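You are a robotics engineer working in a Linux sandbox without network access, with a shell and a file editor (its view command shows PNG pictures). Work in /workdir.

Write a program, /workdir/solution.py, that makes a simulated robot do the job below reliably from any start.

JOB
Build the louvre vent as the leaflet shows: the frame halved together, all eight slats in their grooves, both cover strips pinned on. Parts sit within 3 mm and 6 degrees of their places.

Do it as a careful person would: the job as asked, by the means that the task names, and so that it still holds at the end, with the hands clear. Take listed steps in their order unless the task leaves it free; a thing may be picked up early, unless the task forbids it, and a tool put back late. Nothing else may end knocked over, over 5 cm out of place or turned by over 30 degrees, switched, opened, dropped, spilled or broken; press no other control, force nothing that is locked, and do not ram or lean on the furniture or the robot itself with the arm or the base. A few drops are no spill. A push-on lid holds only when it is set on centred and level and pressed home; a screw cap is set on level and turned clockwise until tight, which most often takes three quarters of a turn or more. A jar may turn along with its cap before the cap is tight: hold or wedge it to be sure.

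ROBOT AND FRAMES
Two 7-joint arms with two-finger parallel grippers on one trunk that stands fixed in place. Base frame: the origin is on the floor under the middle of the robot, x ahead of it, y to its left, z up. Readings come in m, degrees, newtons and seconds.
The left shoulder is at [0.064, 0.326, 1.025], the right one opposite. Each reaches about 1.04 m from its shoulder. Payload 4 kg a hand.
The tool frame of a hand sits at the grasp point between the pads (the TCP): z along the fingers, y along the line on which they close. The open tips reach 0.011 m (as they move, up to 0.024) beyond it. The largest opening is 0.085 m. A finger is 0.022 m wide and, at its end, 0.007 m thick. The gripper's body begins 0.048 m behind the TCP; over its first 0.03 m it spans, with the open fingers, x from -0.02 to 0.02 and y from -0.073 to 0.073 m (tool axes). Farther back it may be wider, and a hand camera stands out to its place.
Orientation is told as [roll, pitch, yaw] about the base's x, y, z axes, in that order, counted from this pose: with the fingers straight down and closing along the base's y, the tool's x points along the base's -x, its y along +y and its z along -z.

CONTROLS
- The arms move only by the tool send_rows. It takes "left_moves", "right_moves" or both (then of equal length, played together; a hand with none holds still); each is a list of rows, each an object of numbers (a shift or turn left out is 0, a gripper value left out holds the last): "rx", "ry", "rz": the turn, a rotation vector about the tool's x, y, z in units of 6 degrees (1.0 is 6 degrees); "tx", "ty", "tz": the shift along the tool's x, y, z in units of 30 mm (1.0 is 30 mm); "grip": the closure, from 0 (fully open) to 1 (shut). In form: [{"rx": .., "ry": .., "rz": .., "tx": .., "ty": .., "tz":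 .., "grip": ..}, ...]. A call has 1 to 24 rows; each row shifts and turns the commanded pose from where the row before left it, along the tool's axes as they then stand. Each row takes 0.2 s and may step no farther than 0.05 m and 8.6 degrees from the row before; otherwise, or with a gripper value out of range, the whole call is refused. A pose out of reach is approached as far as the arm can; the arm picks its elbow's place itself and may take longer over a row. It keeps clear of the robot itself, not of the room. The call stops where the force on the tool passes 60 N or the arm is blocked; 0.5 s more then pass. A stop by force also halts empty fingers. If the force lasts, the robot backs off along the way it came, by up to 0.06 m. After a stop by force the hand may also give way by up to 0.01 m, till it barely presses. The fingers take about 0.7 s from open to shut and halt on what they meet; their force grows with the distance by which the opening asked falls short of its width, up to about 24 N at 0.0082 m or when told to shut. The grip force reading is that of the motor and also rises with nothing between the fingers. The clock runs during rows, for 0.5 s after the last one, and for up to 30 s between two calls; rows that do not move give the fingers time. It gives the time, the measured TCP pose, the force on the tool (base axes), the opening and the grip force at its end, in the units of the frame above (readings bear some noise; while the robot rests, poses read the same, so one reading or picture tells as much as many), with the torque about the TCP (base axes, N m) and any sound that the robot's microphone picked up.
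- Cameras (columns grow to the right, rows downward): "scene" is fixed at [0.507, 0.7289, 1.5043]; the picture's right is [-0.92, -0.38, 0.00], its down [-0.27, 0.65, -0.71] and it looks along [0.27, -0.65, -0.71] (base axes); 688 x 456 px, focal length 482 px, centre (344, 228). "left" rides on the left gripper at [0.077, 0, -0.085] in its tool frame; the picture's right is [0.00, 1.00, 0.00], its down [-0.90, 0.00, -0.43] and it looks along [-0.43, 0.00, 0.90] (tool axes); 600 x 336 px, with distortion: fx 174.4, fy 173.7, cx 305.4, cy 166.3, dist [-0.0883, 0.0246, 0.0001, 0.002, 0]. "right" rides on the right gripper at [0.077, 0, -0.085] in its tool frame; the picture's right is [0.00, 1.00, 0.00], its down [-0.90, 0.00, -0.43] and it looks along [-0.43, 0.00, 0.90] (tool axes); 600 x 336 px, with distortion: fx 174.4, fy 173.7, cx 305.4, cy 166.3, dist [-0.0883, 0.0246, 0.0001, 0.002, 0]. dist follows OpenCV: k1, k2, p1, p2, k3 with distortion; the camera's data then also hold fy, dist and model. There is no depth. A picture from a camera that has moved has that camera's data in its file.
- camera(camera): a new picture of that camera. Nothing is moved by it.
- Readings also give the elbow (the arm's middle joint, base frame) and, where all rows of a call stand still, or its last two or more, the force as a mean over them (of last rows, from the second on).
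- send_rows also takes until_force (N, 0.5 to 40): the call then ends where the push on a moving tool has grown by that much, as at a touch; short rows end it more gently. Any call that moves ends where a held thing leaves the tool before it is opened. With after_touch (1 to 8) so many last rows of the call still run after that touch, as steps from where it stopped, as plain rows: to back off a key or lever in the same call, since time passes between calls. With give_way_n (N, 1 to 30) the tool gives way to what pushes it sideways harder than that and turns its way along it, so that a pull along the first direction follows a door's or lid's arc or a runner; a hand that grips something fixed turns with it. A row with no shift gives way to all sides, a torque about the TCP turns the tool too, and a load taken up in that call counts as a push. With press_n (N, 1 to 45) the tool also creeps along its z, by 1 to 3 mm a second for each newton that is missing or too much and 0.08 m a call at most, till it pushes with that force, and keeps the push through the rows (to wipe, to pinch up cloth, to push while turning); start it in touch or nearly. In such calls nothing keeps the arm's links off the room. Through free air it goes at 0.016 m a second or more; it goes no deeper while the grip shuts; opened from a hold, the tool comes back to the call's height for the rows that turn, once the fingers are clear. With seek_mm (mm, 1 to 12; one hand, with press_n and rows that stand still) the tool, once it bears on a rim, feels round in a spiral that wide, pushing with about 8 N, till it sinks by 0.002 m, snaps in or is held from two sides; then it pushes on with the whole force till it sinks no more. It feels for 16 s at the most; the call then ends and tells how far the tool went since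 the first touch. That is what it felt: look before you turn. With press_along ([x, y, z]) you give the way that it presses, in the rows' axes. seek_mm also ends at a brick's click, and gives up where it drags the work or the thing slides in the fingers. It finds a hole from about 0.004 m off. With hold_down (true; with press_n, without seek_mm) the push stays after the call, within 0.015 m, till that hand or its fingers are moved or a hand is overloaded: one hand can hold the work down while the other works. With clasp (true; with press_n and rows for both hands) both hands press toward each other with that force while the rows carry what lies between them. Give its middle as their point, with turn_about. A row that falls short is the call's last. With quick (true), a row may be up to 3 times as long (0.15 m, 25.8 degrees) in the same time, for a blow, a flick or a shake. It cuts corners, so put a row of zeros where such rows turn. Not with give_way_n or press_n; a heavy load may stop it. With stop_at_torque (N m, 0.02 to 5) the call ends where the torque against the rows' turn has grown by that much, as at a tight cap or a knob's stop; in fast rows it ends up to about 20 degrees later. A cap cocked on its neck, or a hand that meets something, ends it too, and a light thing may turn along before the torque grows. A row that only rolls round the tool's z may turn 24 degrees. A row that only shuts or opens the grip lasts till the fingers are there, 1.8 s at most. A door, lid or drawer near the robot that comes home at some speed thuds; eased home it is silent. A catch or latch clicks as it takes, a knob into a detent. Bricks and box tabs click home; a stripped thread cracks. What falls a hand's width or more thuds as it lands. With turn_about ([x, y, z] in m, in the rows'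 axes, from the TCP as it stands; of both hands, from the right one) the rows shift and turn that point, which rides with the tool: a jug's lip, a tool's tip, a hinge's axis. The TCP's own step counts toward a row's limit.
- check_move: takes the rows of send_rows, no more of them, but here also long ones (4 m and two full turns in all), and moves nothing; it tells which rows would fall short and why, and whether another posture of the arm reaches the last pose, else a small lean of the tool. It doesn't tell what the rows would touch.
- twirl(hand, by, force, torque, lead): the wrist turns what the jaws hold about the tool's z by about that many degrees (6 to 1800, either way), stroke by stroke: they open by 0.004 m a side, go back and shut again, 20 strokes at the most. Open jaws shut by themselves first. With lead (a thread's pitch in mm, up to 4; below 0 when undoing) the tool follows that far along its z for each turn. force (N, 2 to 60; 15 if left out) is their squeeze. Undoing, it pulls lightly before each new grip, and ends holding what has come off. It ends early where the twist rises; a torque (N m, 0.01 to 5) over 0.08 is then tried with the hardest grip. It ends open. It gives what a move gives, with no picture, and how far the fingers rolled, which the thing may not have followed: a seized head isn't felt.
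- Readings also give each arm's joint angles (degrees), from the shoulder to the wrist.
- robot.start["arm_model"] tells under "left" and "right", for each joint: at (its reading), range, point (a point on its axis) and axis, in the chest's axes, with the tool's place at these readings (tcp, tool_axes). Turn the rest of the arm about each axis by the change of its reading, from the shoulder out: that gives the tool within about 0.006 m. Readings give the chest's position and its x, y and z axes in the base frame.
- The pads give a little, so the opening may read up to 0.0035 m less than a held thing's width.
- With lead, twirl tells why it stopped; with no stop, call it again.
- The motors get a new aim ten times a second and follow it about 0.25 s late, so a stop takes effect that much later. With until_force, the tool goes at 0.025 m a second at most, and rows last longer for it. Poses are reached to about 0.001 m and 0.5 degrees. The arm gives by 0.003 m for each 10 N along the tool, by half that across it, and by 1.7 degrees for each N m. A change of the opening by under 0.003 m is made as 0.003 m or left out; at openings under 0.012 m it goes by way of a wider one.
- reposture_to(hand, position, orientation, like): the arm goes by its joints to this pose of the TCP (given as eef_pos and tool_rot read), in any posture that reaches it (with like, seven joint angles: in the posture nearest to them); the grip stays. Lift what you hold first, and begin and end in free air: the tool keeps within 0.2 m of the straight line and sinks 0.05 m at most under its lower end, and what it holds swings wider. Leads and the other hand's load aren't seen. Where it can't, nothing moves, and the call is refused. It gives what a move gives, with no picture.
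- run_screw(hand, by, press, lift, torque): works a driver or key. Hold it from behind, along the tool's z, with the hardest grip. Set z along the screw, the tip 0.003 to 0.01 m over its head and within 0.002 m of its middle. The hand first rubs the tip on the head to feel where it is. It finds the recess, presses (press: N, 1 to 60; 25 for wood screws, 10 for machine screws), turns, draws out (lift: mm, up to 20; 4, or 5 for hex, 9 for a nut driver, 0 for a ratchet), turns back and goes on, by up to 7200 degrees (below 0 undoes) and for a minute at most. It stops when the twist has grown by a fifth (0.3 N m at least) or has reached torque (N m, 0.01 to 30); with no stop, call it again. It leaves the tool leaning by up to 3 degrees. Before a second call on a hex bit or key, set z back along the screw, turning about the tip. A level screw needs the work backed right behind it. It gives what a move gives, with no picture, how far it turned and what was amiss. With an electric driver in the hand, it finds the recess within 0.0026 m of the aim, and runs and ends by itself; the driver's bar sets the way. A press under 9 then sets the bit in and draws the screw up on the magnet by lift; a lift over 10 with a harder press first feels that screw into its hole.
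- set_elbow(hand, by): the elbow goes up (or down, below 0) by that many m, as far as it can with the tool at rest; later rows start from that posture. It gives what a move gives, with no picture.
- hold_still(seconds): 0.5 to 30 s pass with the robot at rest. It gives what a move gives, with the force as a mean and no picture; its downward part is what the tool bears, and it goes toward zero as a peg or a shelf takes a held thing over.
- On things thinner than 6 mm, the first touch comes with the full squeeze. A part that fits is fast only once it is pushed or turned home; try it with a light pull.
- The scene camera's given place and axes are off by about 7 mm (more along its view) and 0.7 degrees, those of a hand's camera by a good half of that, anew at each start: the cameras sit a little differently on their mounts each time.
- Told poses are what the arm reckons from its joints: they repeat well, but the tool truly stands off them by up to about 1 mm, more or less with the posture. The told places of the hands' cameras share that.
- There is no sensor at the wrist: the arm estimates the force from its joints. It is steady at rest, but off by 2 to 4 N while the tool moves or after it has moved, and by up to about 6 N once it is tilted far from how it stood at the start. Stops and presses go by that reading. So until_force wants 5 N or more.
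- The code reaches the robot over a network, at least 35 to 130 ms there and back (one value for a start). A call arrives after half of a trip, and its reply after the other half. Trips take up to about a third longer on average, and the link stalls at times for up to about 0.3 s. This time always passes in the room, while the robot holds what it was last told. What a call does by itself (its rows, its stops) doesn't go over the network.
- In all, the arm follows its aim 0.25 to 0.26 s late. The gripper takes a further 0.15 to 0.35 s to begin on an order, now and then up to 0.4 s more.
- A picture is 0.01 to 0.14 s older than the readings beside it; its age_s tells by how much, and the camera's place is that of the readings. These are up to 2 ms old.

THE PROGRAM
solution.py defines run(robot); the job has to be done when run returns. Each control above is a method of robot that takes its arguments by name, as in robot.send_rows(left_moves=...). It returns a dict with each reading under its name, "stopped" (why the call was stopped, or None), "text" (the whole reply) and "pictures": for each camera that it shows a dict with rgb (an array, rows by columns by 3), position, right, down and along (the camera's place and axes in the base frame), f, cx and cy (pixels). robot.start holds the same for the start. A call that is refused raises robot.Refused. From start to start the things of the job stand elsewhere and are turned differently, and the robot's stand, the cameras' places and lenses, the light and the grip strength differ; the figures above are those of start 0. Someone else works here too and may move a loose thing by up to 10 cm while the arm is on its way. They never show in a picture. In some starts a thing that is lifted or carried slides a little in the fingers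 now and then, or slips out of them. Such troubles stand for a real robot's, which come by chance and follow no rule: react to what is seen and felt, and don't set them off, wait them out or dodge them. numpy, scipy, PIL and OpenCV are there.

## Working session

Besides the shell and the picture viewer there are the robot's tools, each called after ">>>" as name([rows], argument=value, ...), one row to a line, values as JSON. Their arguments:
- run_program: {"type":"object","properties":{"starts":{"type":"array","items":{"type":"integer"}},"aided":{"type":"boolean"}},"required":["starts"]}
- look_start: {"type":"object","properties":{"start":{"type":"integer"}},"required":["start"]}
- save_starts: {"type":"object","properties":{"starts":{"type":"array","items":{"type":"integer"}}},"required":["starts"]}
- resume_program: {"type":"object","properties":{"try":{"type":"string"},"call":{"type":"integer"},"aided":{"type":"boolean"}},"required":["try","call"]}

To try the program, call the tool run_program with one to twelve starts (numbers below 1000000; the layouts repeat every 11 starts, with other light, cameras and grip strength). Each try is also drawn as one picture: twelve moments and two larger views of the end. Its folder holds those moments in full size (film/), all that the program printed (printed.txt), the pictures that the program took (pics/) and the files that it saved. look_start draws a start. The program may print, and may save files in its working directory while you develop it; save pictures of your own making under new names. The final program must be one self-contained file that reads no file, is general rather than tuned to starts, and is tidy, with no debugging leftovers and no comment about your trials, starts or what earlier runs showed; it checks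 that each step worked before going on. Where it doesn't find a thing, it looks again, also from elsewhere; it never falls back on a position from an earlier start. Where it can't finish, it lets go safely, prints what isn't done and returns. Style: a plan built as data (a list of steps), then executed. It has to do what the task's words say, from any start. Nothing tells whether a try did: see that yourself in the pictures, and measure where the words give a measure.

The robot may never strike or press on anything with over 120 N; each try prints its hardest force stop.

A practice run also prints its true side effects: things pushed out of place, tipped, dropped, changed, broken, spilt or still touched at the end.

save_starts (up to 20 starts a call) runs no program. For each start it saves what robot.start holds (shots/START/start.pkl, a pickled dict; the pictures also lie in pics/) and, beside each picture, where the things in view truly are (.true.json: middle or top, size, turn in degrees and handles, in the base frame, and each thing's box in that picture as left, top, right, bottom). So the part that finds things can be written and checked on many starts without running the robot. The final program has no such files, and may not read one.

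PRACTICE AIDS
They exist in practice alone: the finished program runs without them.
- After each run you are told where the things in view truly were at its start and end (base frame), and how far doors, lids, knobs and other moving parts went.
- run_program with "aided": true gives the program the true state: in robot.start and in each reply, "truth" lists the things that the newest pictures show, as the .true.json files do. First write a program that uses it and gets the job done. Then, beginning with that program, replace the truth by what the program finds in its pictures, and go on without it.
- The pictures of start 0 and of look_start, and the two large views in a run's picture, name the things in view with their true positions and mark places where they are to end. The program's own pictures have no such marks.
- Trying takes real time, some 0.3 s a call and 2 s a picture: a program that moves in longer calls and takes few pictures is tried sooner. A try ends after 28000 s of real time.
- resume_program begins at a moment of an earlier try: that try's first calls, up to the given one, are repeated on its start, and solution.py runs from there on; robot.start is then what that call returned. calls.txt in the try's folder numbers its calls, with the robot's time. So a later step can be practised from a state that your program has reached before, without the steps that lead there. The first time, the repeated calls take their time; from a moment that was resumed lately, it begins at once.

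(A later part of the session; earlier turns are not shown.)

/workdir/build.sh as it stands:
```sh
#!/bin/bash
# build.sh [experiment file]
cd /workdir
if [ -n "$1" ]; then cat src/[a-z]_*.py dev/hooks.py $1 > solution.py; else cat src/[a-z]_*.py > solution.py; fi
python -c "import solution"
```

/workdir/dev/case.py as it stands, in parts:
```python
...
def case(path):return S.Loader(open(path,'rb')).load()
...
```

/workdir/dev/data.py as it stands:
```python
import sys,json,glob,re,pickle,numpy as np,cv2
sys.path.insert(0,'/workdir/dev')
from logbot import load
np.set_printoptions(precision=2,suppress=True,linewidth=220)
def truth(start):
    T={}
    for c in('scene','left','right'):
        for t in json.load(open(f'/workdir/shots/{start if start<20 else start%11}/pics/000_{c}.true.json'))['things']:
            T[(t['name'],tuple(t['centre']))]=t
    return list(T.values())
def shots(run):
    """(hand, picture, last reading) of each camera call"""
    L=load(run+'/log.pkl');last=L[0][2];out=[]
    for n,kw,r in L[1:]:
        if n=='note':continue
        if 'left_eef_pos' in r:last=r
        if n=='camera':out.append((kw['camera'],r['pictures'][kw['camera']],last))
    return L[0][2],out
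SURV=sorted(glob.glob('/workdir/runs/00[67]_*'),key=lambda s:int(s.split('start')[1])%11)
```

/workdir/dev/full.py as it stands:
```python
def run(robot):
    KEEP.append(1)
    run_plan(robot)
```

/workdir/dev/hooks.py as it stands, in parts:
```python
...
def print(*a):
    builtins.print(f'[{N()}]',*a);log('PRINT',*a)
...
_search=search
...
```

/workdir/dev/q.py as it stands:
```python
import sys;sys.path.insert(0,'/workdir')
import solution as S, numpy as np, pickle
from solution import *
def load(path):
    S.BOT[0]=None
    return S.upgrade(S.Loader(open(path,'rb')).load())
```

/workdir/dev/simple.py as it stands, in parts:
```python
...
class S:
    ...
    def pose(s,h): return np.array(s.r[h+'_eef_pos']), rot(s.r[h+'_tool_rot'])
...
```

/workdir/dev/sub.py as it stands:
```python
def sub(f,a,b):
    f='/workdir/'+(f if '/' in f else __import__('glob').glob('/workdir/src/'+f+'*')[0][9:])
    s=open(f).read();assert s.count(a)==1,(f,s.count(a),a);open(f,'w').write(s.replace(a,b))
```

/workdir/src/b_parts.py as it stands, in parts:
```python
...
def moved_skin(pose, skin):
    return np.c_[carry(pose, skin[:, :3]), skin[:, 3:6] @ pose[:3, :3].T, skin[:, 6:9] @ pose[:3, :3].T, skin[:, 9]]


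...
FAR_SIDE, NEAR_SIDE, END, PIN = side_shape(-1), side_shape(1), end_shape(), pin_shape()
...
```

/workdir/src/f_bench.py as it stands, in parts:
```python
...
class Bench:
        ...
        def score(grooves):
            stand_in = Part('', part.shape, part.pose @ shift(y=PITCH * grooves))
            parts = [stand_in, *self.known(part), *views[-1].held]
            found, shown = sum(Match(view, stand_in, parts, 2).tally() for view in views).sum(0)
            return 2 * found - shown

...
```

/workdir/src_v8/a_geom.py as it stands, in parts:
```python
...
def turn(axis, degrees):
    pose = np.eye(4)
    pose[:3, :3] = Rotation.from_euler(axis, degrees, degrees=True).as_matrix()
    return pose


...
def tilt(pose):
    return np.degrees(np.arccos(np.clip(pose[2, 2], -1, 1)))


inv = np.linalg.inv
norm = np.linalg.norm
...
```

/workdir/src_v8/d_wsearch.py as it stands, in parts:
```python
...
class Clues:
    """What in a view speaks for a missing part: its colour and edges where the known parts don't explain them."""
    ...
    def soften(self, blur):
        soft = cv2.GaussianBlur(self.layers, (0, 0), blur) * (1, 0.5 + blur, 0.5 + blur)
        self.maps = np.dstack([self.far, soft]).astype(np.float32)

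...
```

```bash
cd /workdir && for f in runs/0[2-5]*/dev.txt; do awk -v f=$f '/PRINT/{p=$0} /SEARCH.*tilt 1[78][0-9]/{print f, substr(p,1,70), "|", substr($0,1,150)}' $f; done | grep -v 'slat\|strip\|pin' | cut -c6-230; cat src/d_wsearch.py; cat src/a_geom.py | sed -n 1,71p
```

```text
053_start73/dev.txt [36] PRINT far side: the near side was not caught | [47] SEARCH 5 80000 share 0.56 [656.81  28.73 762.51] tilt 178 8s TRUE [ 0.2 -0.2  0.5]
053_start73/dev.txt [90] PRINT far side: the near side is not where it was | [101] SEARCH 5 80000 share 0.60 [571.23  48.41 762.85] tilt 176 8s TRUE [0.4 1.6 0.8]
053_start74/dev.txt [541] PRINT end 1: the near side is not where it was | [582] SEARCH 14 250000 share 0.15 [ 547.05 -359.14  765.28] tilt 178 32s TRUE [ -1.  -40.8   4.4] BIG at [0.555, -0.319, 0.762] yaw -103.0 tilt 0
054_start74/dev.txt [43] PRINT far side: the far side is not where it was | [53] SEARCH 5 80000 share 0.54 [773.14 -40.36 762.01] tilt 179 7s TRUE [0.4 1.3 0. ]
054_start74/dev.txt [93] PRINT far side: the far side is not where it was | [103] SEARCH 5 80000 share 0.64 [778.51 -20.81 762.29] tilt 179 7s TRUE [-0.3  0.9  0.3]
054_start74/dev.txt [168] PRINT near side: the near side is not where it was | [179] SEARCH 5 80000 share 0.53 [634.49  75.72 762.19] tilt 179 7s TRUE [0.2 3.3 0.2] BIG at [0.635, 0.079, 0.762] yaw -102.0 tilt 0


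# ---------------------------------------------------------------- finding a part however it lies

def cast(view, parts, table):
    """For each pixel: how far its ray runs, where it ends, and on which face (three to a part, -1 for the table)."""
    lens, (rows, columns) = view.lens, view.free.shape
    pixels = np.dstack(np.meshgrid(np.arange(columns), np.arange(rows))).reshape(-1, 1, 2).astype(np.float32)
    matrix = np.array([[lens['f'], 0, lens['cx']], [0, lens['fy'], lens['cy']], [0, 0, 1]])
    camera = inv(view.warp) @ view.camera
    slopes = cv2.undistortPoints(pixels, matrix, np.array(lens['dist']))[:, 0]
    rays = np.c_[slopes, np.ones(len(pixels))] @ camera[:3, :3].T
    rays /= norm(rays, axis=1, keepdims=True)
    far, face = (table - camera[2, 3]) / np.minimum(rays[:, 2], -1e-3), np.full(len(rays), -1)
    for index, part in enumerate(parts):
        start, way = carry(inv(part.pose), camera[:3, 3])[:, None], (rays @ part.pose[:3, :3] + 1e-9).T.copy()
        for low, high in part.shape.boxes:
            a, b = (low[:, None] - start) / way, (high[:, None] - start) / way
            enter = np.minimum(a, b)
            depth = enter.max(0)
            hit = (depth > 0) & (depth < np.maximum(a, b).min(0)) & (depth < far - 1e-3)
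            far[hit], face[hit] = depth[hit], 3 * index + enter[:, hit].argmax(0)
    ends = camera[:3, 3] + far[:, None] * rays
    return far.reshape(rows, columns), ends.reshape(rows, columns, 3), face.reshape(rows, columns)


class Clues:
    """What in a view speaks for a missing part: its colour and edges where the known parts don't explain them."""

    def __init__(self, view, shape, known, table):
        self.view, known = view, known + view.held
        far, ends, face = cast(view, known, table)
        printed = np.array([part.shape is LEAFLET for part in known] + [False])[face // 3]
        self.far = np.where((view.free > 0) & ~printed, far, 0)
        logs = np.log(cv2.GaussianBlur(view.image, (0, 0), 0.7) + 4)
        bare = (view.free > 0) & (face < 0) & (abs(ends[..., :2] - (740, 0)) < (200, 520)).all(2)
        logs -= np.median(logs[bare], 0) if bare.any() else np.median(logs, (0, 1))
        tint = logs[..., :2] - logs[..., 1:]
        expected = np.array([part.shape.tint for part in known] + [(0, 0)])[face // 3]
        dx, dy = (cv2.Sobel(np.dstack([logs[..., 1], 2.5 * tint]), -1, k, 1 - k) / 8 for k in (1, 0))
        grain = np.dstack([(dx * dx - dy * dy).sum(2), (2 * dx * dy).sum(2)])  # edges by twice their direction
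        power = norm(grain, axis=2)
        grain *= (power / (cv2.dilate(power, np.ones((3, 3))) + 0.03 ** 2) ** 2)[..., None]
        colour = np.tanh((np.square(tint - expected).sum(2) - np.square(tint - shape.tint).sum(2)) / 0.012)
        if shape is PIN:  # it is bright, unlike the yellow shade between slats, and too slim to have plain faces
            colour = np.maximum(np.minimum(colour, 3 * logs[..., 1] + 1), -0.3)
        else:
            colour -= 0.6 * norm(grain, axis=2)
        explained = cv2.morphologyEx((face + 1).astype(np.uint8), cv2.MORPH_GRADIENT, np.ones((3, 3))) > 0
        self.layers = np.dstack([colour, grain * np.where(explained, 0.3, 1)[..., None]])
        self.maps = None

    def soften(self, blur):
        soft = cv2.GaussianBlur(self.layers, (0, 0), blur) * (1, 0.5 + blur, 0.5 + blur)
        self.maps = np.dstack([self.far, soft]).astype(np.float32)

    def colour_at(self, points):
        points = carry(inv(self.view.camera) @ self.view.warp, points)
        far, colour = sample(self.maps[..., :2], self.view.project(points).reshape(1000, -1, 2)).reshape(-1, 2).T
        return colour * (norm(points, axis=1) < far + 8)

    def score(self, poses, skin):
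        """How much speaks for the skin at each pose, and how much would at the best."""
        into, skin = (inv(self.view.camera) @ self.view.warp @ poses).astype(np.float32), skin.astype(np.float32)
        turned = lambda vectors: vectors @ into[:, :3, :3].transpose(0, 2, 1)
        points = turned(skin[:, :3]) + into[:, None, :3, 3]
        distance, pixels = norm(points, axis=2), self.view.project(points)
        a, b = (-(turned(skin[:, k:k + 3]) * points).sum(2) / distance for k in (3, 6))
        far, colour, cosine, sine = np.moveaxis(sample(self.maps, pixels), 2, 0)
        tangent = np.cross(skin[:, 3:6], skin[:, 6:9])
        edge = tangent.any(1)
        rounded = edge & (norm(tangent, axis=1) < 0.9)  # such edges show only as outlines
        weight = np.where(rounded, a * b < 0, np.maximum(a, b) > 0) * (distance < far + 4) * skin[:, 9]
        dx, dy = np.moveaxis(self.view.project(points[:, edge] + turned(tangent[edge])) - pixels[:, edge], 2, 0)
        weight[:, ~edge] *= 0.12 * a[:, ~edge]
        weight[:, edge] *= np.hypot(dx, dy) / norm(tangent[edge], axis=1)
        aligned = (dy * dy - dx * dx) * cosine[:, edge] - 2 * dx * dy * sine[:, edge]
        colour[:, edge] = aligned / (dx * dx + dy * dy + 1e-9) - 0.2
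        return (weight * colour).sum(1), weight.sum(1)


def laden_shape(base, riders):
    """What a part and those that ride on it show from above."""
    members = [base] * (base.shape is not FRAME) + riders
    skin = np.vstack([moved_skin(part.pose, part.shape.skin) for part in members])
    skin = skin[(np.maximum(skin[:, 5], skin[:, 8]) > 0.7) & (gaps(skin[:, :3] + 3 * UP, members, 0) > 0)]
    tint = np.mean(list({part.shape.tint for part in members}), 0)
    return Shape(base.shape.size, None, tint, skin=moved_skin(inv(base.pose), skin))


def guess_poses(shape, spots, table, upright, rng):
    """Random ways for the shape to lie at the spots, as poses of its middle axes."""
    count = len(spots)
    plain = rng.random((3, count)) < [[0.5], [0.8], [0.4]]
    angles = np.c_[np.where(plain[0], 90 * rng.integers(4, size=count), rng.uniform(0, 360, count)),
                   rng.normal(0, np.where(plain[1], 6, 15)), rng.uniform(0, 360, count)]
    poses = np.tile(np.eye(4), (count, 1, 1))
    poses[:, :3, :3] = Rotation.from_euler('xyz', angles * ((0, 0, 1) if upright else 1), degrees=True).as_matrix()
    poses[:, :2, 3] = spots
    half = abs(shape.size @ shape.axes[:3, :3]) / 2
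    poses[:, 2, 3] = table + abs(poses[:, 2, :3]) @ half + np.where(plain[2] | upright, 0, rng.uniform(0, 56, count))
    return poses


def guess_pin_poses(clues, spots, table, rng):
    """Random ways for a pin to lie, as poses of its head, at those spots and heights that have its colour."""
    heads = np.c_[spots.repeat(4, 0), table + rng.uniform(6, 85, 4 * len(spots))]
    likely = heads[np.argsort(-sum(clue.colour_at(heads) for clue in clues))[:1500]]
    poses = np.tile(np.eye(4), (60000, 1, 1))
    poses[:, :3, :3] = Rotation.from_quat(rng.normal(size=(len(poses), 4))).as_matrix()
    poses[:, :3, 3] = rng.normal(rng.choice(likely, len(poses)), 1.5)
    return poses


def search(views, shape, known, table, spots, rng, upright=False):
    """The likeliest pose of a shape about the spots, and the share of what could speak for it that does."""
    clues = [Clues(view, shape, known, table) for view in views]
    pivot = shift(z=13 * (shape is PIN)) @ shape.axes
    skin = moved_skin(inv(pivot), shape.skin)
    some = lambda count: skin[rng.permutation(len(skin))[:count]]

    def rate(poses, rows, solid=False):
        batches = np.array_split(poses, len(poses) // 2000 + 1)
        scores = np.concatenate([sum(clue.score(batch, rows)[0] for clue in clues) for batch in batches])
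        if solid:
            points = rows[:, :3] @ poses[:, :3, :3].transpose(0, 2, 1) + poses[:, None, :3, 3]
            gap = gaps(points.reshape(-1, 3), known, table).reshape(len(poses), -1)
            scores -= 0.05 * len(clues) * np.clip(-0.7 - gap, 0, 5) @ rows[:, 9]
            if shape is PIN:  # its shank shows little, so it matters that it rests on something
                scores -= 0.05 * abs(scores) * np.maximum(gap.min(1) - 2, 0)
        return scores

    stride = np.array([8, 4, 0, 0, 0, 2] if upright else [4, 4, 4, 0, 12, 12] if shape is PIN else [8, 4, 4, 12, 3, 3])
    for clue in clues:
        clue.soften(4)
    poses = (guess_pin_poses(clues, spots, table, rng) if shape is PIN
             else guess_poses(shape, spots, table, upright, rng))
    in_holes = [part.pose @ shift(*centre, part.shape.size[2] - depth) @ pivot
                for part in known for centre in part.shape.holes for depth in range(2, 27) if shape is PIN]
    poses = poses[np.argsort(-rate(poses, some(40)))[:4000]]
    for blur, keep, tries, step in ((4, 120, 12, 1), (2, 30, 25, 0.5), (1, 6, 60, 0.25), (0.6, 2, 120, 0.1)):
        for clue in clues:
            clue.soften(blur)
        poses, rows, kept = np.array([*poses, *in_holes]), some(round(250 / blur)), []
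        for pose in poses[np.argsort(-rate(poses, rows, blur < 4))]:
            if len(kept) < keep and all(abs(pose - other)[:3].dot([20, 20, 20, 1]).max() > 8 * step for other in kept):
                kept.append(pose)
        poses = np.array(kept)
        for _ in range(8):
            size = len(poses), tries, 6
            steps = step * stride * rng.normal(size=size) * rng.choice([0, 0.4, 1.2], size)
            steps[:, 0] = 0
            changes = np.tile(np.eye(4), (len(poses) * tries, 1, 1))
            changes[:, :3, 3] = steps.reshape(-1, 6)[:, :3]
            changes[:, :3, :3] = Rotation.from_rotvec(steps.reshape(-1, 6)[:, 3:], degrees=True).as_matrix()
            variants = np.repeat(poses, tries, 0) @ changes
            scores = rate(variants, rows, blur < 4).reshape(size[:2])
            poses = variants.reshape(-1, tries, 4, 4)[np.arange(len(poses)), scores.argmax(1)]
    best = poses[[scores.max(1).argmax()]]
    found, possible = np.sum([clue.score(best, skin) for clue in clues], 0)[:, 0]
    return best[0] @ inv(pivot), found / (possible + 0.2 * shape.size.sum() * len(clues))
"""Builds the louvre vent: halved frame, eight slats, two cover strips, four pins.

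Lengths are in mm and angles in degrees. Poses are 4x4 matrices. In the vent's own axes X runs from
the near side to the far side, Y along the sides to the left and Z up.
"""
import functools
import itertools
from collections import namedtuple

import cv2
import numpy as np
from scipy.spatial import KDTree
from scipy.spatial.transform import Rotation


# ---------------------------------------------------------------- poses

def shift(x=0.0, y=0.0, z=0.0):
    pose = np.eye(4)
    pose[:3, 3] = x, y, z
    return pose


def turn(axis, degrees):
    pose = np.eye(4)
    pose[:3, :3] = Rotation.from_euler(axis, degrees, degrees=True).as_matrix()
    return pose


def twist(vector):
    """The pose of a shift (mm) and a rotation vector (degrees)."""
    pose = shift(*vector[:3])
    pose[:3, :3] = Rotation.from_rotvec(vector[3:], degrees=True).as_matrix()
    return pose


def untwist(pose):
    return np.r_[pose[:3, 3], Rotation.from_matrix(pose[:3, :3]).as_rotvec(degrees=True)]


def blend(start, end, share):
    pose = start @ twist(share * untwist(inv(start) @ end) * [0, 0, 0, 1, 1, 1])
    pose[:3, 3] += share * (end - start)[:3, 3]
    return pose


def carry(pose, points):
    return np.asarray(points, float) @ pose[:3, :3].T + pose[:3, 3]


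def heading(pose):
    return np.degrees(np.arctan2(pose[1, 0], pose[0, 0]))


def tilt(pose):
    return np.degrees(np.arccos(np.clip(pose[2, 2], -1, 1)))


inv = np.linalg.inv
norm = np.linalg.norm
UP = np.array([0.0, 0.0, 1.0])
DOWN = np.diag([-1.0, 1.0, -1.0, 1.0])


def stance(yaw=0.0, lean=0.0, roll=0.0):
    """A tool orientation; a lean about the closing axis lowers the camera's side of the hand."""
    return turn('z', yaw) @ turn('x', roll) @ turn('y', -lean) @ DOWN


class Trouble(Exception):
    """A step did not work as planned."""
```

```bash
cd /workdir && ls runs/*/case*.pkl | wc -l; ls dev; df -h /workdir | tail -1; nproc
```

```text
315
__pycache__
armerr.py
barpinch.py
calls.py
case.py
clean_043.py
data.py
dragtest.py
eases.py
ends.py
exp1.py
exp2.py
exp3.py
exp4.py
exp5.py
exp6.py
exp7.py
exp8.py
exp9.py
exp_survey.py
fallback_032.py
finder.py
finder2.py
full.py
held.py
hooks.py
hooks_v1.py
kin.py
lay.py
leaf.py
lib.py
logbot.py
m1.py
m2.pkl
m2.py
meas.py
moved.py
pccmp.py
pincases.py
pinch.py
q.py
r1.py
r2.py
rack.py
ray.py
replay.py
res.py
simple.py
sites.py
stress.py
sub.py
surv.pkl
t1.py
t10.py
t11.py
t12.py
t13.py
t2.py
t3.py
t4.py
t5.py
t6.py
t7.py
t8.py
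t9.py
tallies.py
tol.py
tol043.txt
track.py
x.py
x2.py
x3.py
/dev/vda        252G   15G   67G  19% /
2
```

```bash
cd /workdir && cat dev/case.py dev/lib.py; cat dev/pincases.py | head -30
```

```text
import sys,time,glob;sys.path.insert(0,'/workdir/dev')
from q import *
S.QUIET[0]=True
def case(path):return S.Loader(open(path,'rb')).load()
def crops(views,point,shape=None,pose=None,r=45,k=3,n=10):
    ims=[]
    for v in views[-n:]:
        u=v.project(carry(inv(v.camera)@v.warp,[point]))[0].round().astype(int)
        im=S.bright(v,1);cut=lambda im:cv2.resize(cv2.getRectSubPix(im,(2*r,2*r),tuple(u.astype(float))),None,fx=k,fy=k,interpolation=cv2.INTER_CUBIC)
        a=cut(im);b=a.copy()
        if pose is not None:
            rows=shape.skin;rows=rows[np.cross(rows[:,3:6],rows[:,6:9]).any(1)]
            for w in v.project(carry(inv(v.camera)@v.warp@pose,rows[:,:3])):cv2.circle(b,tuple(((w-u+r)*k).astype(int)),1,(255,0,0),-1)
        ims.append(np.vstack([a[::-1,::-1],b[::-1,::-1]]))
    return np.hstack(ims)
def redo(path,seed=0):
    views,shape,known,table,m,s,n,up,T=case(path);rng=np.random.default_rng(seed)
    for p in known+[q for v in views for q in v.held]:p.shape=p.shape
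    t=time.time();pose,share=S._search(views,shape,known,table,rng.normal(m,s,(n,2)),rng,up)
    print(path[-28:],'share %.2f'%share,(pose@shape.axes)[:3,3],'tilt %.0f'%tilt(pose),'%.0fs'%(time.time()-t),S.true_error(shape,pose,T)[:90])
    return views,shape,known,pose
if __name__=='__main__':
    out=[]
    for p in sys.argv[1:]:
        views,shape,known,pose=redo(p);out.append(crops(views,(pose@shape.axes)[:3,3],shape,pose,*((45,3) if shape is PIN else (135,1)),n=5))
    cv2.imwrite('/workdir/v/a.png',np.vstack(out))
import glob
exec(''.join(open(f).read() for f in sorted(glob.glob('/workdir/src/[a-z]_*.py'))))
from data import *
class Fake:
    def __init__(s,start):s.start=start
def load_views(run):
    s,S=shots(run);H={h:Hand(Fake(s),h) for h in('left','right')};V=[]
    for h,p,r in S:
        H[h].read(r);V.append(View(H[h],p))
    return H,V
def draw(view,parts,loose=None,scale=2,reach=2):
    im=(255*(view.lens['rgb']/255.)**.75).astype(np.uint8)[...,::-1];im=cv2.resize(im,None,fx=scale,fy=scale,interpolation=cv2.INTER_CUBIC)
    c,_=cv2.findContours(cv2.resize(view.free,None,fx=scale,fy=scale,interpolation=0),cv2.RETR_LIST,cv2.CHAIN_APPROX_NONE);cv2.drawContours(im,c,-1,(255,128,0),1)
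    for p in loose or parts:
        m=Match(view,p,parts,reach)
        if not len(m.edges):continue
        e,P,_=m.misfit();uv=view.project(P)
        for u,w,ee in zip(uv,m.weight,e):
            cv2.circle(im,tuple(((u+.5)*scale*8-4).astype(int)),9,(0,255,0) if w>.3 and abs(ee)<1 else (0,0,255),-1,cv2.LINE_AA,3)
    return im[::-1,::-1].copy()
def tile(ims,cols,out='/workdir/v/a.png'):
    ims=list(ims)
    while len(ims)%cols:ims.append(ims[0]*0)
    cv2.imwrite(out,np.vstack([np.hstack(ims[i:i+cols]) for i in range(0,len(ims),cols)]))
import sys,glob,pickle,os;sys.path.insert(0,'/workdir/dev')
os.environ['OMP_NUM_THREADS']='1';os.environ['OPENBLAS_NUM_THREADS']='1'
from case import *
from multiprocessing import Pool
def one(a):
    p,seed=a
    try:views,shape,known,table,m,s,n,up,T=case(p)
    except Exception as e:return None
    if shape is not PIN or n==250000:return None
    rng=np.random.default_rng(seed);pose,share=S._search(views,shape,known,table,rng.normal(m,s,(n,2)),rng,up)
    c=(pose@shape.axes)[:3,3];E=[norm(np.array(t['centre'])*1000-c) for t in T if 'pin' in t['name'] and 'block' not in t['name']]
    return p[14:],seed,pose,share,min(E,default=99),gaps(carry(pose,shape.skin[:,:3]),known,table).min()
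if __name__=='__main__':
    cv2.setNumThreads(1)
    with Pool(os.cpu_count()) as P:R=[r for r in P.map(one,[(p,s) for p in sorted(glob.glob('/workdir/runs/*/case*.pkl')) for s in(1,2)],1) if r]
    pickle.dump(R,open(sys.argv[1],'wb'));print(len(R))
```

```bash
cd /workdir && cat dev/q.py; cat > dev/flipcases.py <<'EOF'
import sys,glob,pickle,os;sys.path.insert(0,'/workdir/dev')
os.environ['OMP_NUM_THREADS']='1';os.environ['OPENBLAS_NUM_THREADS']='1'
from case import *
from multiprocessing import Pool
def one(a):
    p,seed=a
    try:views,shape,known,table,m,s,n,up,T=case(p)
    except Exception as e:return None
    if shape not in(S.FAR_SIDE,S.NEAR_SIDE,S.END) or n==250000:return None
    rng=np.random.default_rng(seed);pose,share=S._search(views,shape,known,table,rng.normal(m,s,(n,2)),rng,up)
    clues=[S.Clues(v,shape,known,table) for v in views]
    for c in clues:c.soften(.6)
    skin=S.moved_skin(inv(shape.axes),shape.skin);P=np.array([pose@shape.axes,pose@shape.axes@turn('x',180)])
    f,n=np.sum([c.score(P,skin) for c in clues],0)
    c=(pose@shape.axes)[:3,3];E=sorted(((norm(np.array(t['centre'])*1000-c),t.get('tilt'),t['name']) for t in T if 'vent' in t['name']),key=lambda e:e[0])[:1]
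    out=f"{p[14:]} {'END' if shape is S.END else 'side'} tilt {tilt(pose):.0f} share {share:.2f} both {(f/(n+.2*shape.size.sum()*len(clues))).round(3)} truth {[(round(float(e[0]),1),e[1]) for e in E]}"
    print(out,flush=True)
if __name__=='__main__':
    cv2.setNumThreads(1)
    with Pool(2) as P:P.map(one,[(p,s) for p in sorted(glob.glob('/workdir/runs/*/case*.pkl')) for s in(1,2)],1)
EOF
./build.sh dev/full.py; timeout 570 python dev/flipcases.py > /tmp/flip.txt 2>&1; sort /tmp/flip.txt
```

```text
import sys;sys.path.insert(0,'/workdir')
import solution as S, numpy as np, pickle
from solution import *
def load(path):
    S.BOT[0]=None
    return S.upgrade(S.Loader(open(path,'rb')).load())
```

```bash
cd /workdir && cat /tmp/flip.txt; cd dev && python - <<'EOF'
import sys;sys.path.insert(0,'/workdir/dev')
from case import *
c=case('/workdir/runs/054_start74/case0053_80000.pkl');print(c[1] is S.FAR_SIDE)
EOF
```

```text
[0] True
```

```bash
cd /workdir && sed -i 's/    print(out,flush=True)/    __import__("builtins").print(out,flush=True)/; s/for s in(1,2)\]/for s in(1,)]/' dev/flipcases.py && (timeout 1500 python dev/flipcases.py > /tmp/flip.txt 2>&1 &) ; sleep 420; sort /tmp/flip.txt; pgrep -f flipcases | wc -l
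```

```text
034_start33/case0114_80000.pkl END tilt 1 share 0.61 both [0.61 0.53] truth [(0.8, 0)]
034_start34/case0069_80000.pkl side tilt 1 share 0.56 both [0.56 0.52] truth [(0.7, 0)]
034_start34/case0079_30000.pkl side tilt 2 share 0.55 both [0.55 0.51] truth [(0.8, 0)]
034_start34/case0109_80000.pkl END tilt 0 share 0.58 both [0.58 0.5 ] truth [(0.5, 0)]
034_start34/case0119_30000.pkl END tilt 0 share 0.61 both [0.61 0.52] truth [(0.4, 0)]
034_start38/case0078_80000.pkl END tilt 89 share 0.50 both [0.5  0.41] truth [(1.3, 90)]
035_start39/case0065_80000.pkl side tilt 92 share 0.67 both [0.67 0.63] truth [(0.8, 90)]
035_start39/case0075_80000.pkl side tilt 92 share 0.66 both [0.66 0.61] truth [(0.2, 90)]
035_start39/case0085_80000.pkl side tilt 92 share 0.68 both [0.68 0.63] truth [(0.6, 90)]
035_start39/case0095_80000.pkl side tilt 92 share 0.68 both [0.68 0.64] truth [(1.0, 90)]
035_start40/case0134_80000.pkl END tilt 0 share 0.62 both [0.62 0.54] truth [(0.3, 0)]
035_start41/case0055_80000.pkl side tilt 1 share 0.57 both [0.57 0.54] truth [(0.8, 0)]
035_start41/case0065_30000.pkl side tilt 1 share 0.62 both [0.62 0.58] truth [(1.1, 0)]
035_start41/case0142_80000.pkl END tilt 1 share 0.62 both [0.62 0.53] truth [(0.8, 0)]
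035_start41/case0152_30000.pkl END tilt 0 share 0.62 both [0.62 0.53] truth [(0.7, 0)]
035_start43/case0072_80000.pkl END tilt 0 share 0.59 both [0.59 0.51] truth [(1.0, 0)]
035_start43/case0082_30000.pkl END tilt 0 share 0.62 both [0.62 0.54] truth [(0.9, 0)]
037_start39/case0065_80000.pkl side tilt 93 share 0.66 both [0.66 0.62] truth [(1.6, 90)]
037_start39/case0075_80000.pkl side tilt 92 share 0.68 both [0.68 0.64] truth [(1.2, 90)]
037_start39/case0085_80000.pkl side tilt 92 share 0.67 both [0.67 0.63] truth [(0.9, 90)]
037_start39/case0108_80000.pkl side tilt 93 share 0.67 both [0.67 0.63] truth [(0.2, 90)]
037_start39/case0150_80000.pkl side tilt 1 share 0.57 both [0.57 0.53] truth [(0.8, 0)]
037_start39/case0164_80000.pkl side tilt 2 share 0.58 both [0.58 0.55] truth [(0.9, 0)]
037_start39/case0178_80000.pkl side tilt 1 share 0.58 both [0.58 0.54] truth [(0.3, 0)]
037_start39/case0192_80000.pkl side tilt 1 share 0.59 both [0.59 0.55] truth [(0.5, 0)]
040_start39/case0150_80000.pkl side tilt 53 share 0.23 both [0.23 0.21] truth [(307.2, 0)]
040_start39/case0160_30000.pkl side tilt 19 share 0.24 both [0.24 0.27] truth [(13.6, 90)]
040_start39/case0174_80000.pkl side tilt 99 share -0.01 both [-0.01 -0.11] truth [(220.9, 90)]
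040_start39/case0205_30000.pkl side tilt 126 share -0.06 both [-0.06 -0.06] truth [(90.3, 92)]
040_start39/case0216_80000.pkl side tilt 155 share 0.00 both [0. 0.] truth [(250.2, 90)]
040_start39/case0247_30000.pkl side tilt 104 share 0.09 both [0.09 0.09] truth [(44.0, 86)]
040_start39/case0258_80000.pkl side tilt 87 share -0.22 both [-0.22 -0.24] truth [(262.9, 90)]
040_start39/case0289_30000.pkl side tilt 121 share 0.07 both [0.07 0.07] truth [(14.8, 87)]
040_start39/case0301_80000.pkl side tilt 160 share 0.00 both [0. 0.] truth [(256.4, 90)]
040_start39/case0332_30000.pkl side tilt 57 share 0.13 both [0.13 0.13] truth [(302.9, 0)]
040_start39/case0343_80000.pkl side tilt 121 share 0.03 both [0.03 0.02] truth [(228.7, 90)]
040_start39/case0374_30000.pkl side tilt 32 share 0.05 both [0.05 0.05] truth [(306.6, 0)]
040_start39/case0385_80000.pkl side tilt 167 share 0.00 both [0. 0.] truth [(262.7, 90)]
040_start39/case0416_30000.pkl side tilt 154 share 0.09 both [0.09 0.07] truth [(294.8, 0)]
041_start39/case0065_80000.pkl side tilt 93 share 0.67 both [0.67 0.63] truth [(0.7, 90)]
041_start39/case0075_80000.pkl side tilt 93 share 0.68 both [0.68 0.63] truth [(0.7, 90)]
041_start39/case0085_80000.pkl side tilt 92 share 0.68 both [0.68 0.64] truth [(0.5, 90)]
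041_start39/case0095_80000.pkl side tilt 93 share 0.67 both [0.68 0.63] truth [(0.7, 90)]
041_start39/case0105_80000.pkl side tilt 92 share 0.68 both [0.68 0.63] truth [(0.5, 90)]
041_start39/case0115_80000.pkl side tilt 92 share 0.66 both [0.66 0.61] truth [(0.6, 90)]
041_start39/case0125_80000.pkl side tilt 93 share 0.68 both [0.68 0.64] truth [(0.5, 90)]
041_start43/case0056_80000.pkl side tilt 2 share 0.61 both [0.61 0.56] truth [(1.4, 0)]
041_start43/case0067_30000.pkl side tilt 1 share 0.60 both [0.6  0.57] truth [(0.8, 0)]
041_start43/case0096_80000.pkl END tilt 0 share 0.59 both [0.58 0.51] truth [(1.1, 0)]
041_start43/case0106_30000.pkl END tilt 0 share 0.61 both [0.61 0.51] truth [(1.0, 0)]
041_start44/case0072_80000.pkl END tilt 0 share 0.61 both [0.61 0.52] truth [(0.8, 0)]
041_start44/case0095_80000.pkl END tilt 90 share 0.56 both [0.56 0.47] truth [(1.4, 90)]
041_start44/case0106_30000.pkl END tilt 92 share 0.53 both [0.53 0.44] truth [(0.8, 90)]
041_start44/case0159_80000.pkl END tilt 1 share 0.62 both [0.62 0.55] truth [(0.1, 0)]
041_start44/case0183_80000.pkl END tilt 2 share 0.61 both [0.61 0.54] truth [(0.3, 0)]
041_start44/case0229_80000.pkl END tilt 2 share 0.63 both [0.63 0.56] truth [(0.7, 0)]
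041_start44/case0246_80000.pkl END tilt 2 share 0.61 both [0.61 0.54] truth [(1.0, 0)]
041_start44/case0292_80000.pkl END tilt 2 share 0.62 both [0.61 0.54] truth [(0.6, 0)]
041_start45/case0127_80000.pkl END tilt 0 share 0.62 both [0.62 0.54] truth [(0.6, 0)]
041_start45/case0137_30000.pkl END tilt 0 share 0.65 both [0.65 0.56] truth [(0.8, 0)]
041_start45/case0159_80000.pkl END tilt 0 share 0.64 both [0.64 0.55] truth [(0.6, 0)]
041_start46/case0072_80000.pkl END tilt 0 share 0.61 both [0.61 0.53] truth [(0.2, 0)]
041_start46/case0094_80000.pkl END tilt 89 share 0.64 both [0.64 0.52] truth [(0.7, 90)]
041_start46/case0104_30000.pkl END tilt 90 share 0.64 both [0.64 0.53] truth [(0.3, 90)]
041_start46/case0160_80000.pkl END tilt 2 share 0.63 both [0.63 0.56] truth [(1.1, 0)]
041_start46/case0206_80000.pkl END tilt 2 share 0.61 both [0.61 0.54] truth [(0.8, 0)]
041_start46/case0224_80000.pkl END tilt 2 share 0.59 both [0.59 0.53] truth [(1.1, 0)]
041_start46/case0271_80000.pkl END tilt 2 share 0.62 both [0.62 0.55] truth [(1.1, 0)]
041_start46/case0314_80000.pkl END tilt 2 share 0.64 both [0.64 0.57] truth [(1.1, 0)]
041_start48/case0056_80000.pkl side tilt 2 share 0.60 both [0.6  0.56] truth [(1.2, 0)]
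041_start48/case0082_80000.pkl side tilt 1 share 0.55 both [0.55 0.52] truth [(0.7, 0)]
041_start48/case0093_30000.pkl side tilt 2 share 0.59 both [0.59 0.55] truth [(0.9, 0)]
053_start72/case0047_80000.pkl side tilt 2 share 0.60 both [0.6  0.56] truth [(0.9, 0)]
053_start72/case0107_80000.pkl END tilt 0 share 0.61 both [0.61 0.52] truth [(0.5, 0)]
053_start72/case0322_80000.pkl END tilt 4 share 0.47 both [0.47 0.42] truth [(0.2, 4)]
053_start72/case0385_80000.pkl END tilt 4 share 0.49 both [0.49 0.43] truth [(0.9, 4)]
053_start73/case0047_80000.pkl side tilt 2 share 0.59 both [0.58 0.56] truth [(0.8, 0)]
053_start73/case0101_80000.pkl side tilt 177 share 0.60 both [0.6  0.57] truth [(0.7, 180)]
053_start73/case0190_80000.pkl END tilt 0 share 0.59 both [0.59 0.51] truth [(0.7, 0)]
053_start73/case0200_30000.pkl END tilt 0 share 0.63 both [0.62 0.53] truth [(0.7, 0)]
053_start73/case0280_80000.pkl END tilt 0 share 0.64 both [0.64 0.55] truth [(0.5, 0)]
053_start73/case0290_30000.pkl END tilt 0 share 0.65 both [0.65 0.55] truth [(0.4, 0)]
053_start74/case0067_80000.pkl side tilt 1 share 0.58 both [0.58 0.55] truth [(1.0, 0)]
053_start74/case0085_80000.pkl side tilt 1 share 0.59 both [0.59 0.55] truth [(1.0, 0)]
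053_start74/case0119_80000.pkl END tilt 0 share 0.55 both [0.55 0.47] truth [(0.8, 0)]
053_start74/case0155_80000.pkl END tilt 5 share 0.50 both [0.5  0.44] truth [(0.9, 5)]
053_start74/case0216_80000.pkl END tilt 5 share 0.50 both [0.5  0.44] truth [(0.5, 5)]
053_start74/case0278_80000.pkl END tilt 7 share 0.47 both [0.47 0.42] truth [(1.0, 7)]
4
```

```bash
cd /workdir && pkill -f flipcases; cat > dev/flip2.py <<'EOF'
import sys,glob,pickle,os,builtins;sys.path.insert(0,'/workdir/dev')
os.environ['OMP_NUM_THREADS']='1';os.environ['OPENBLAS_NUM_THREADS']='1'
from case import *
from multiprocessing import Pool
def one(a):
    p,seed=a
    views,shape,known,table,m,s,n,up,T=case('/workdir/runs/'+p)
    rng=np.random.default_rng(seed);pose,share=S._search(views,shape,known,table,rng.normal(m,s,(n,2)),rng,up)
    c=(pose@shape.axes)[:3,3];E=sorted(((norm(np.array(t['centre'])*1000-c),t.get('tilt'),t['name']) for t in T if 'vent' in t['name']),key=lambda e:e[0])[0]
    return f"{tilt(pose):.0f}/{E[1]}({E[0]:.1f})"
if __name__=='__main__':
    cv2.setNumThreads(1)
    C=['053_start73/case0047_80000.pkl','053_start73/case0101_80000.pkl','054_start74/case0053_80000.pkl','054_start74/case0103_80000.pkl','054_start74/case0179_80000.pkl','041_start44/case0095_80000.pkl']
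    with Pool(2) as P:
        for c in C:builtins.print(c,*P.map(one,[(c,s) for s in range(2,10)],1),flush=True)
EOF
timeout 280 python dev/flip2.py
python - <<'EOF'
import sys; sys.path.insert(0,'/workdir/dev')
from sub import sub
sub('d_w','''        poses, rows, kept = np.array([*poses, *in_holes]), some(round(250 / blur)), []
''','''        overturned = poses @ turn('x', 180) if shape in (FAR_SIDE, NEAR_SIDE, END) else ()  # only its notches differ
        poses, rows, kept = np.array([*poses, *overturned, *in_holes]), some(round(250 / blur)), []
''')
EOF
./build.sh dev/full.py; echo after; timeout 290 python dev/flip2.py; ./build.sh
```

```text
053_start73/case0047_80000.pkl 2/0(0.4) 2/0(0.4) 2/0(0.5) 1/0(0.3) 2/0(0.4) 2/0(0.3) 2/0(0.1) 2/0(0.2)
053_start73/case0101_80000.pkl 177/180(0.9) 3/180(0.9) 3/180(2.5) 177/180(0.7) 177/180(0.9) 177/180(0.7) 177/180(0.9) 177/180(2.3)
054_start74/case0053_80000.pkl 1/0(0.8) 1/0(0.9) 1/0(1.3) 1/0(1.5) 1/0(1.0) 1/0(0.5) 1/0(0.9) 1/0(0.7)
054_start74/case0103_80000.pkl 178/180(0.4) 2/180(0.5) 2/180(0.9) 179/180(0.9) 179/180(0.5) 1/180(2.1) 179/180(0.6) 179/180(0.7)
054_start74/case0179_80000.pkl 2/0(3.9) 2/0(3.9) 1/0(3.3) 179/0(3.0) 179/0(22.4) 1/0(1.0) 2/0(4.0) 2/0(3.9)
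041_start44/case0095_80000.pkl 90/90(1.1) 90/90(1.5) 90/90(1.5) 90/90(1.1) 90/90(1.5) 90/90(1.5) 90/90(1.3) 90/90(1.5)
after
053_start73/case0047_80000.pkl 2/0(0.1) 2/0(0.5) 2/0(0.3) 2/0(0.4) 178/0(0.5) 2/0(0.4) 2/0(0.4) 1/0(0.3)
053_start73/case0101_80000.pkl 177/180(0.8) 4/180(1.0) 177/180(0.8) 177/180(0.7) 177/180(1.9) 177/180(0.7) 177/180(0.8) 177/180(0.9)
054_start74/case0053_80000.pkl 1/0(0.7) 1/0(1.0) 1/0(1.2) 1/0(1.2) 179/0(1.5) 1/0(0.5) 1/0(0.7) 1/0(0.8)
054_start74/case0103_80000.pkl 179/180(0.5) 1/180(0.5) 179/180(0.6) 179/180(0.6) 179/180(0.3) 179/180(0.5) 179/180(0.4) 178/180(0.8)
054_start74/case0179_80000.pkl 2/0(4.1) 2/0(4.2) 2/0(4.1) 2/0(4.0) 179/0(3.5) 2/0(2.4) 2/0(4.0) 1/0(3.9)
041_start44/case0095_80000.pkl 90/90(1.4) 90/90(1.4) 90/90(1.4) 90/90(1.5) 90/90(1.4) 90/90(1.4) 90/90(1.4) 90/90(1.5)
```

```bash
cd /workdir && python - <<'EOF'
import sys; sys.path.insert(0,'/workdir/dev')
from sub import sub
sub('d_w','''        overturned = poses @ turn('x', 180) if shape in (FAR_SIDE, NEAR_SIDE, END) else ()  # only its notches differ
        poses, rows, kept = np.array([*poses, *overturned, *in_holes]), some(round(250 / blur)), []
''','''        poses, rows, kept = np.array([*poses, *in_holes]), some(round(250 / blur)), []
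''')
sub('d_w','''    best = poses[[scores.max(1).argmax()]]
    found, possible = np.sum([clue.score(best, skin) for clue in clues], 0)[:, 0]
    return best[0] @ inv(pivot), found / (possible + 0.2 * shape.size.sum() * len(clues))
''','''    poses = poses[[scores.max(1).argmax()]]
    if shape in (FAR_SIDE, NEAR_SIDE, END):  # only their notches tell which way up they lie, so all of the skin decides
        poses = poses @ [np.eye(4), turn('x', 180)]
    found, possible = np.sum([clue.score(poses, skin) for clue in clues], 0)
    best = found.argmax()
    return poses[best] @ inv(pivot), found[best] / (possible[best] + 0.2 * shape.size.sum() * len(clues))
''')
EOF
awk 'length>120' src/*.py; sed -i 's/range(2,10)/range(2,16)/' dev/flip2.py; ./build.sh dev/full.py; timeout 570 python dev/flip2.py; ./build.sh
```

```text
053_start73/case0047_80000.pkl 2/0(0.4) 2/0(0.4) 2/0(0.5) 1/0(0.3) 2/0(0.4) 2/0(0.3) 2/0(0.1) 2/0(0.2) 2/0(0.5) 2/0(0.3) 1/0(2.3) 2/0(0.3) 2/0(0.3) 2/0(0.2)
053_start73/case0101_80000.pkl 177/180(0.9) 177/180(0.9) 177/180(2.5) 177/180(0.7) 177/180(0.9) 177/180(0.7) 177/180(0.9) 177/180(2.3) 177/180(1.0) 177/180(0.8) 177/180(0.8) 177/180(1.8) 177/180(0.8) 177/180(0.7)
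054_start74/case0053_80000.pkl 1/0(0.8) 1/0(0.9) 1/0(1.3) 1/0(1.5) 1/0(1.0) 1/0(0.5) 1/0(0.9) 1/0(0.7) 1/0(1.8) 1/0(0.8) 1/0(1.7) 1/0(0.6) 1/0(0.7) 1/0(0.7)
054_start74/case0103_80000.pkl 178/180(0.4) 178/180(0.5) 178/180(0.9) 179/180(0.9) 179/180(0.5) 179/180(2.1) 179/180(0.6) 179/180(0.7) 179/180(0.5) 179/180(0.6) 179/180(0.7) 179/180(0.8) 179/180(0.9) 179/180(0.9)
054_start74/case0179_80000.pkl 2/0(3.9) 2/0(3.9) 1/0(3.3) 1/0(3.0) 179/0(22.4) 1/0(1.0) 2/0(4.0) 2/0(3.9) 2/0(2.6) 2/0(4.5) 2/0(3.2) 2/0(4.0) 2/0(1.2) 2/0(3.3)
041_start44/case0095_80000.pkl 90/90(1.1) 90/90(1.5) 90/90(1.5) 90/90(1.1) 90/90(1.5) 90/90(1.5) 90/90(1.3) 90/90(1.5) 90/90(1.5) 90/90(1.4) 90/90(1.4) 90/90(1.5) 90/90(1.5) 90/90(1.4)
```

```bash
cd /workdir && ./build.sh && rm -rf src_v8 && cp -r src src_v8 && cp solution.py dev/clean_055.py && awk 'length>120' solution.py; grep -n 'truth\|open(\|pickle\|TODO' solution.py; python -m pyflakes solution.py 2>&1 | head; md5sum solution.py
```

```text
python3.13: No module named pyflakes
cb423f8fbac9497fac9cac4eb48b2704  solution.py
```

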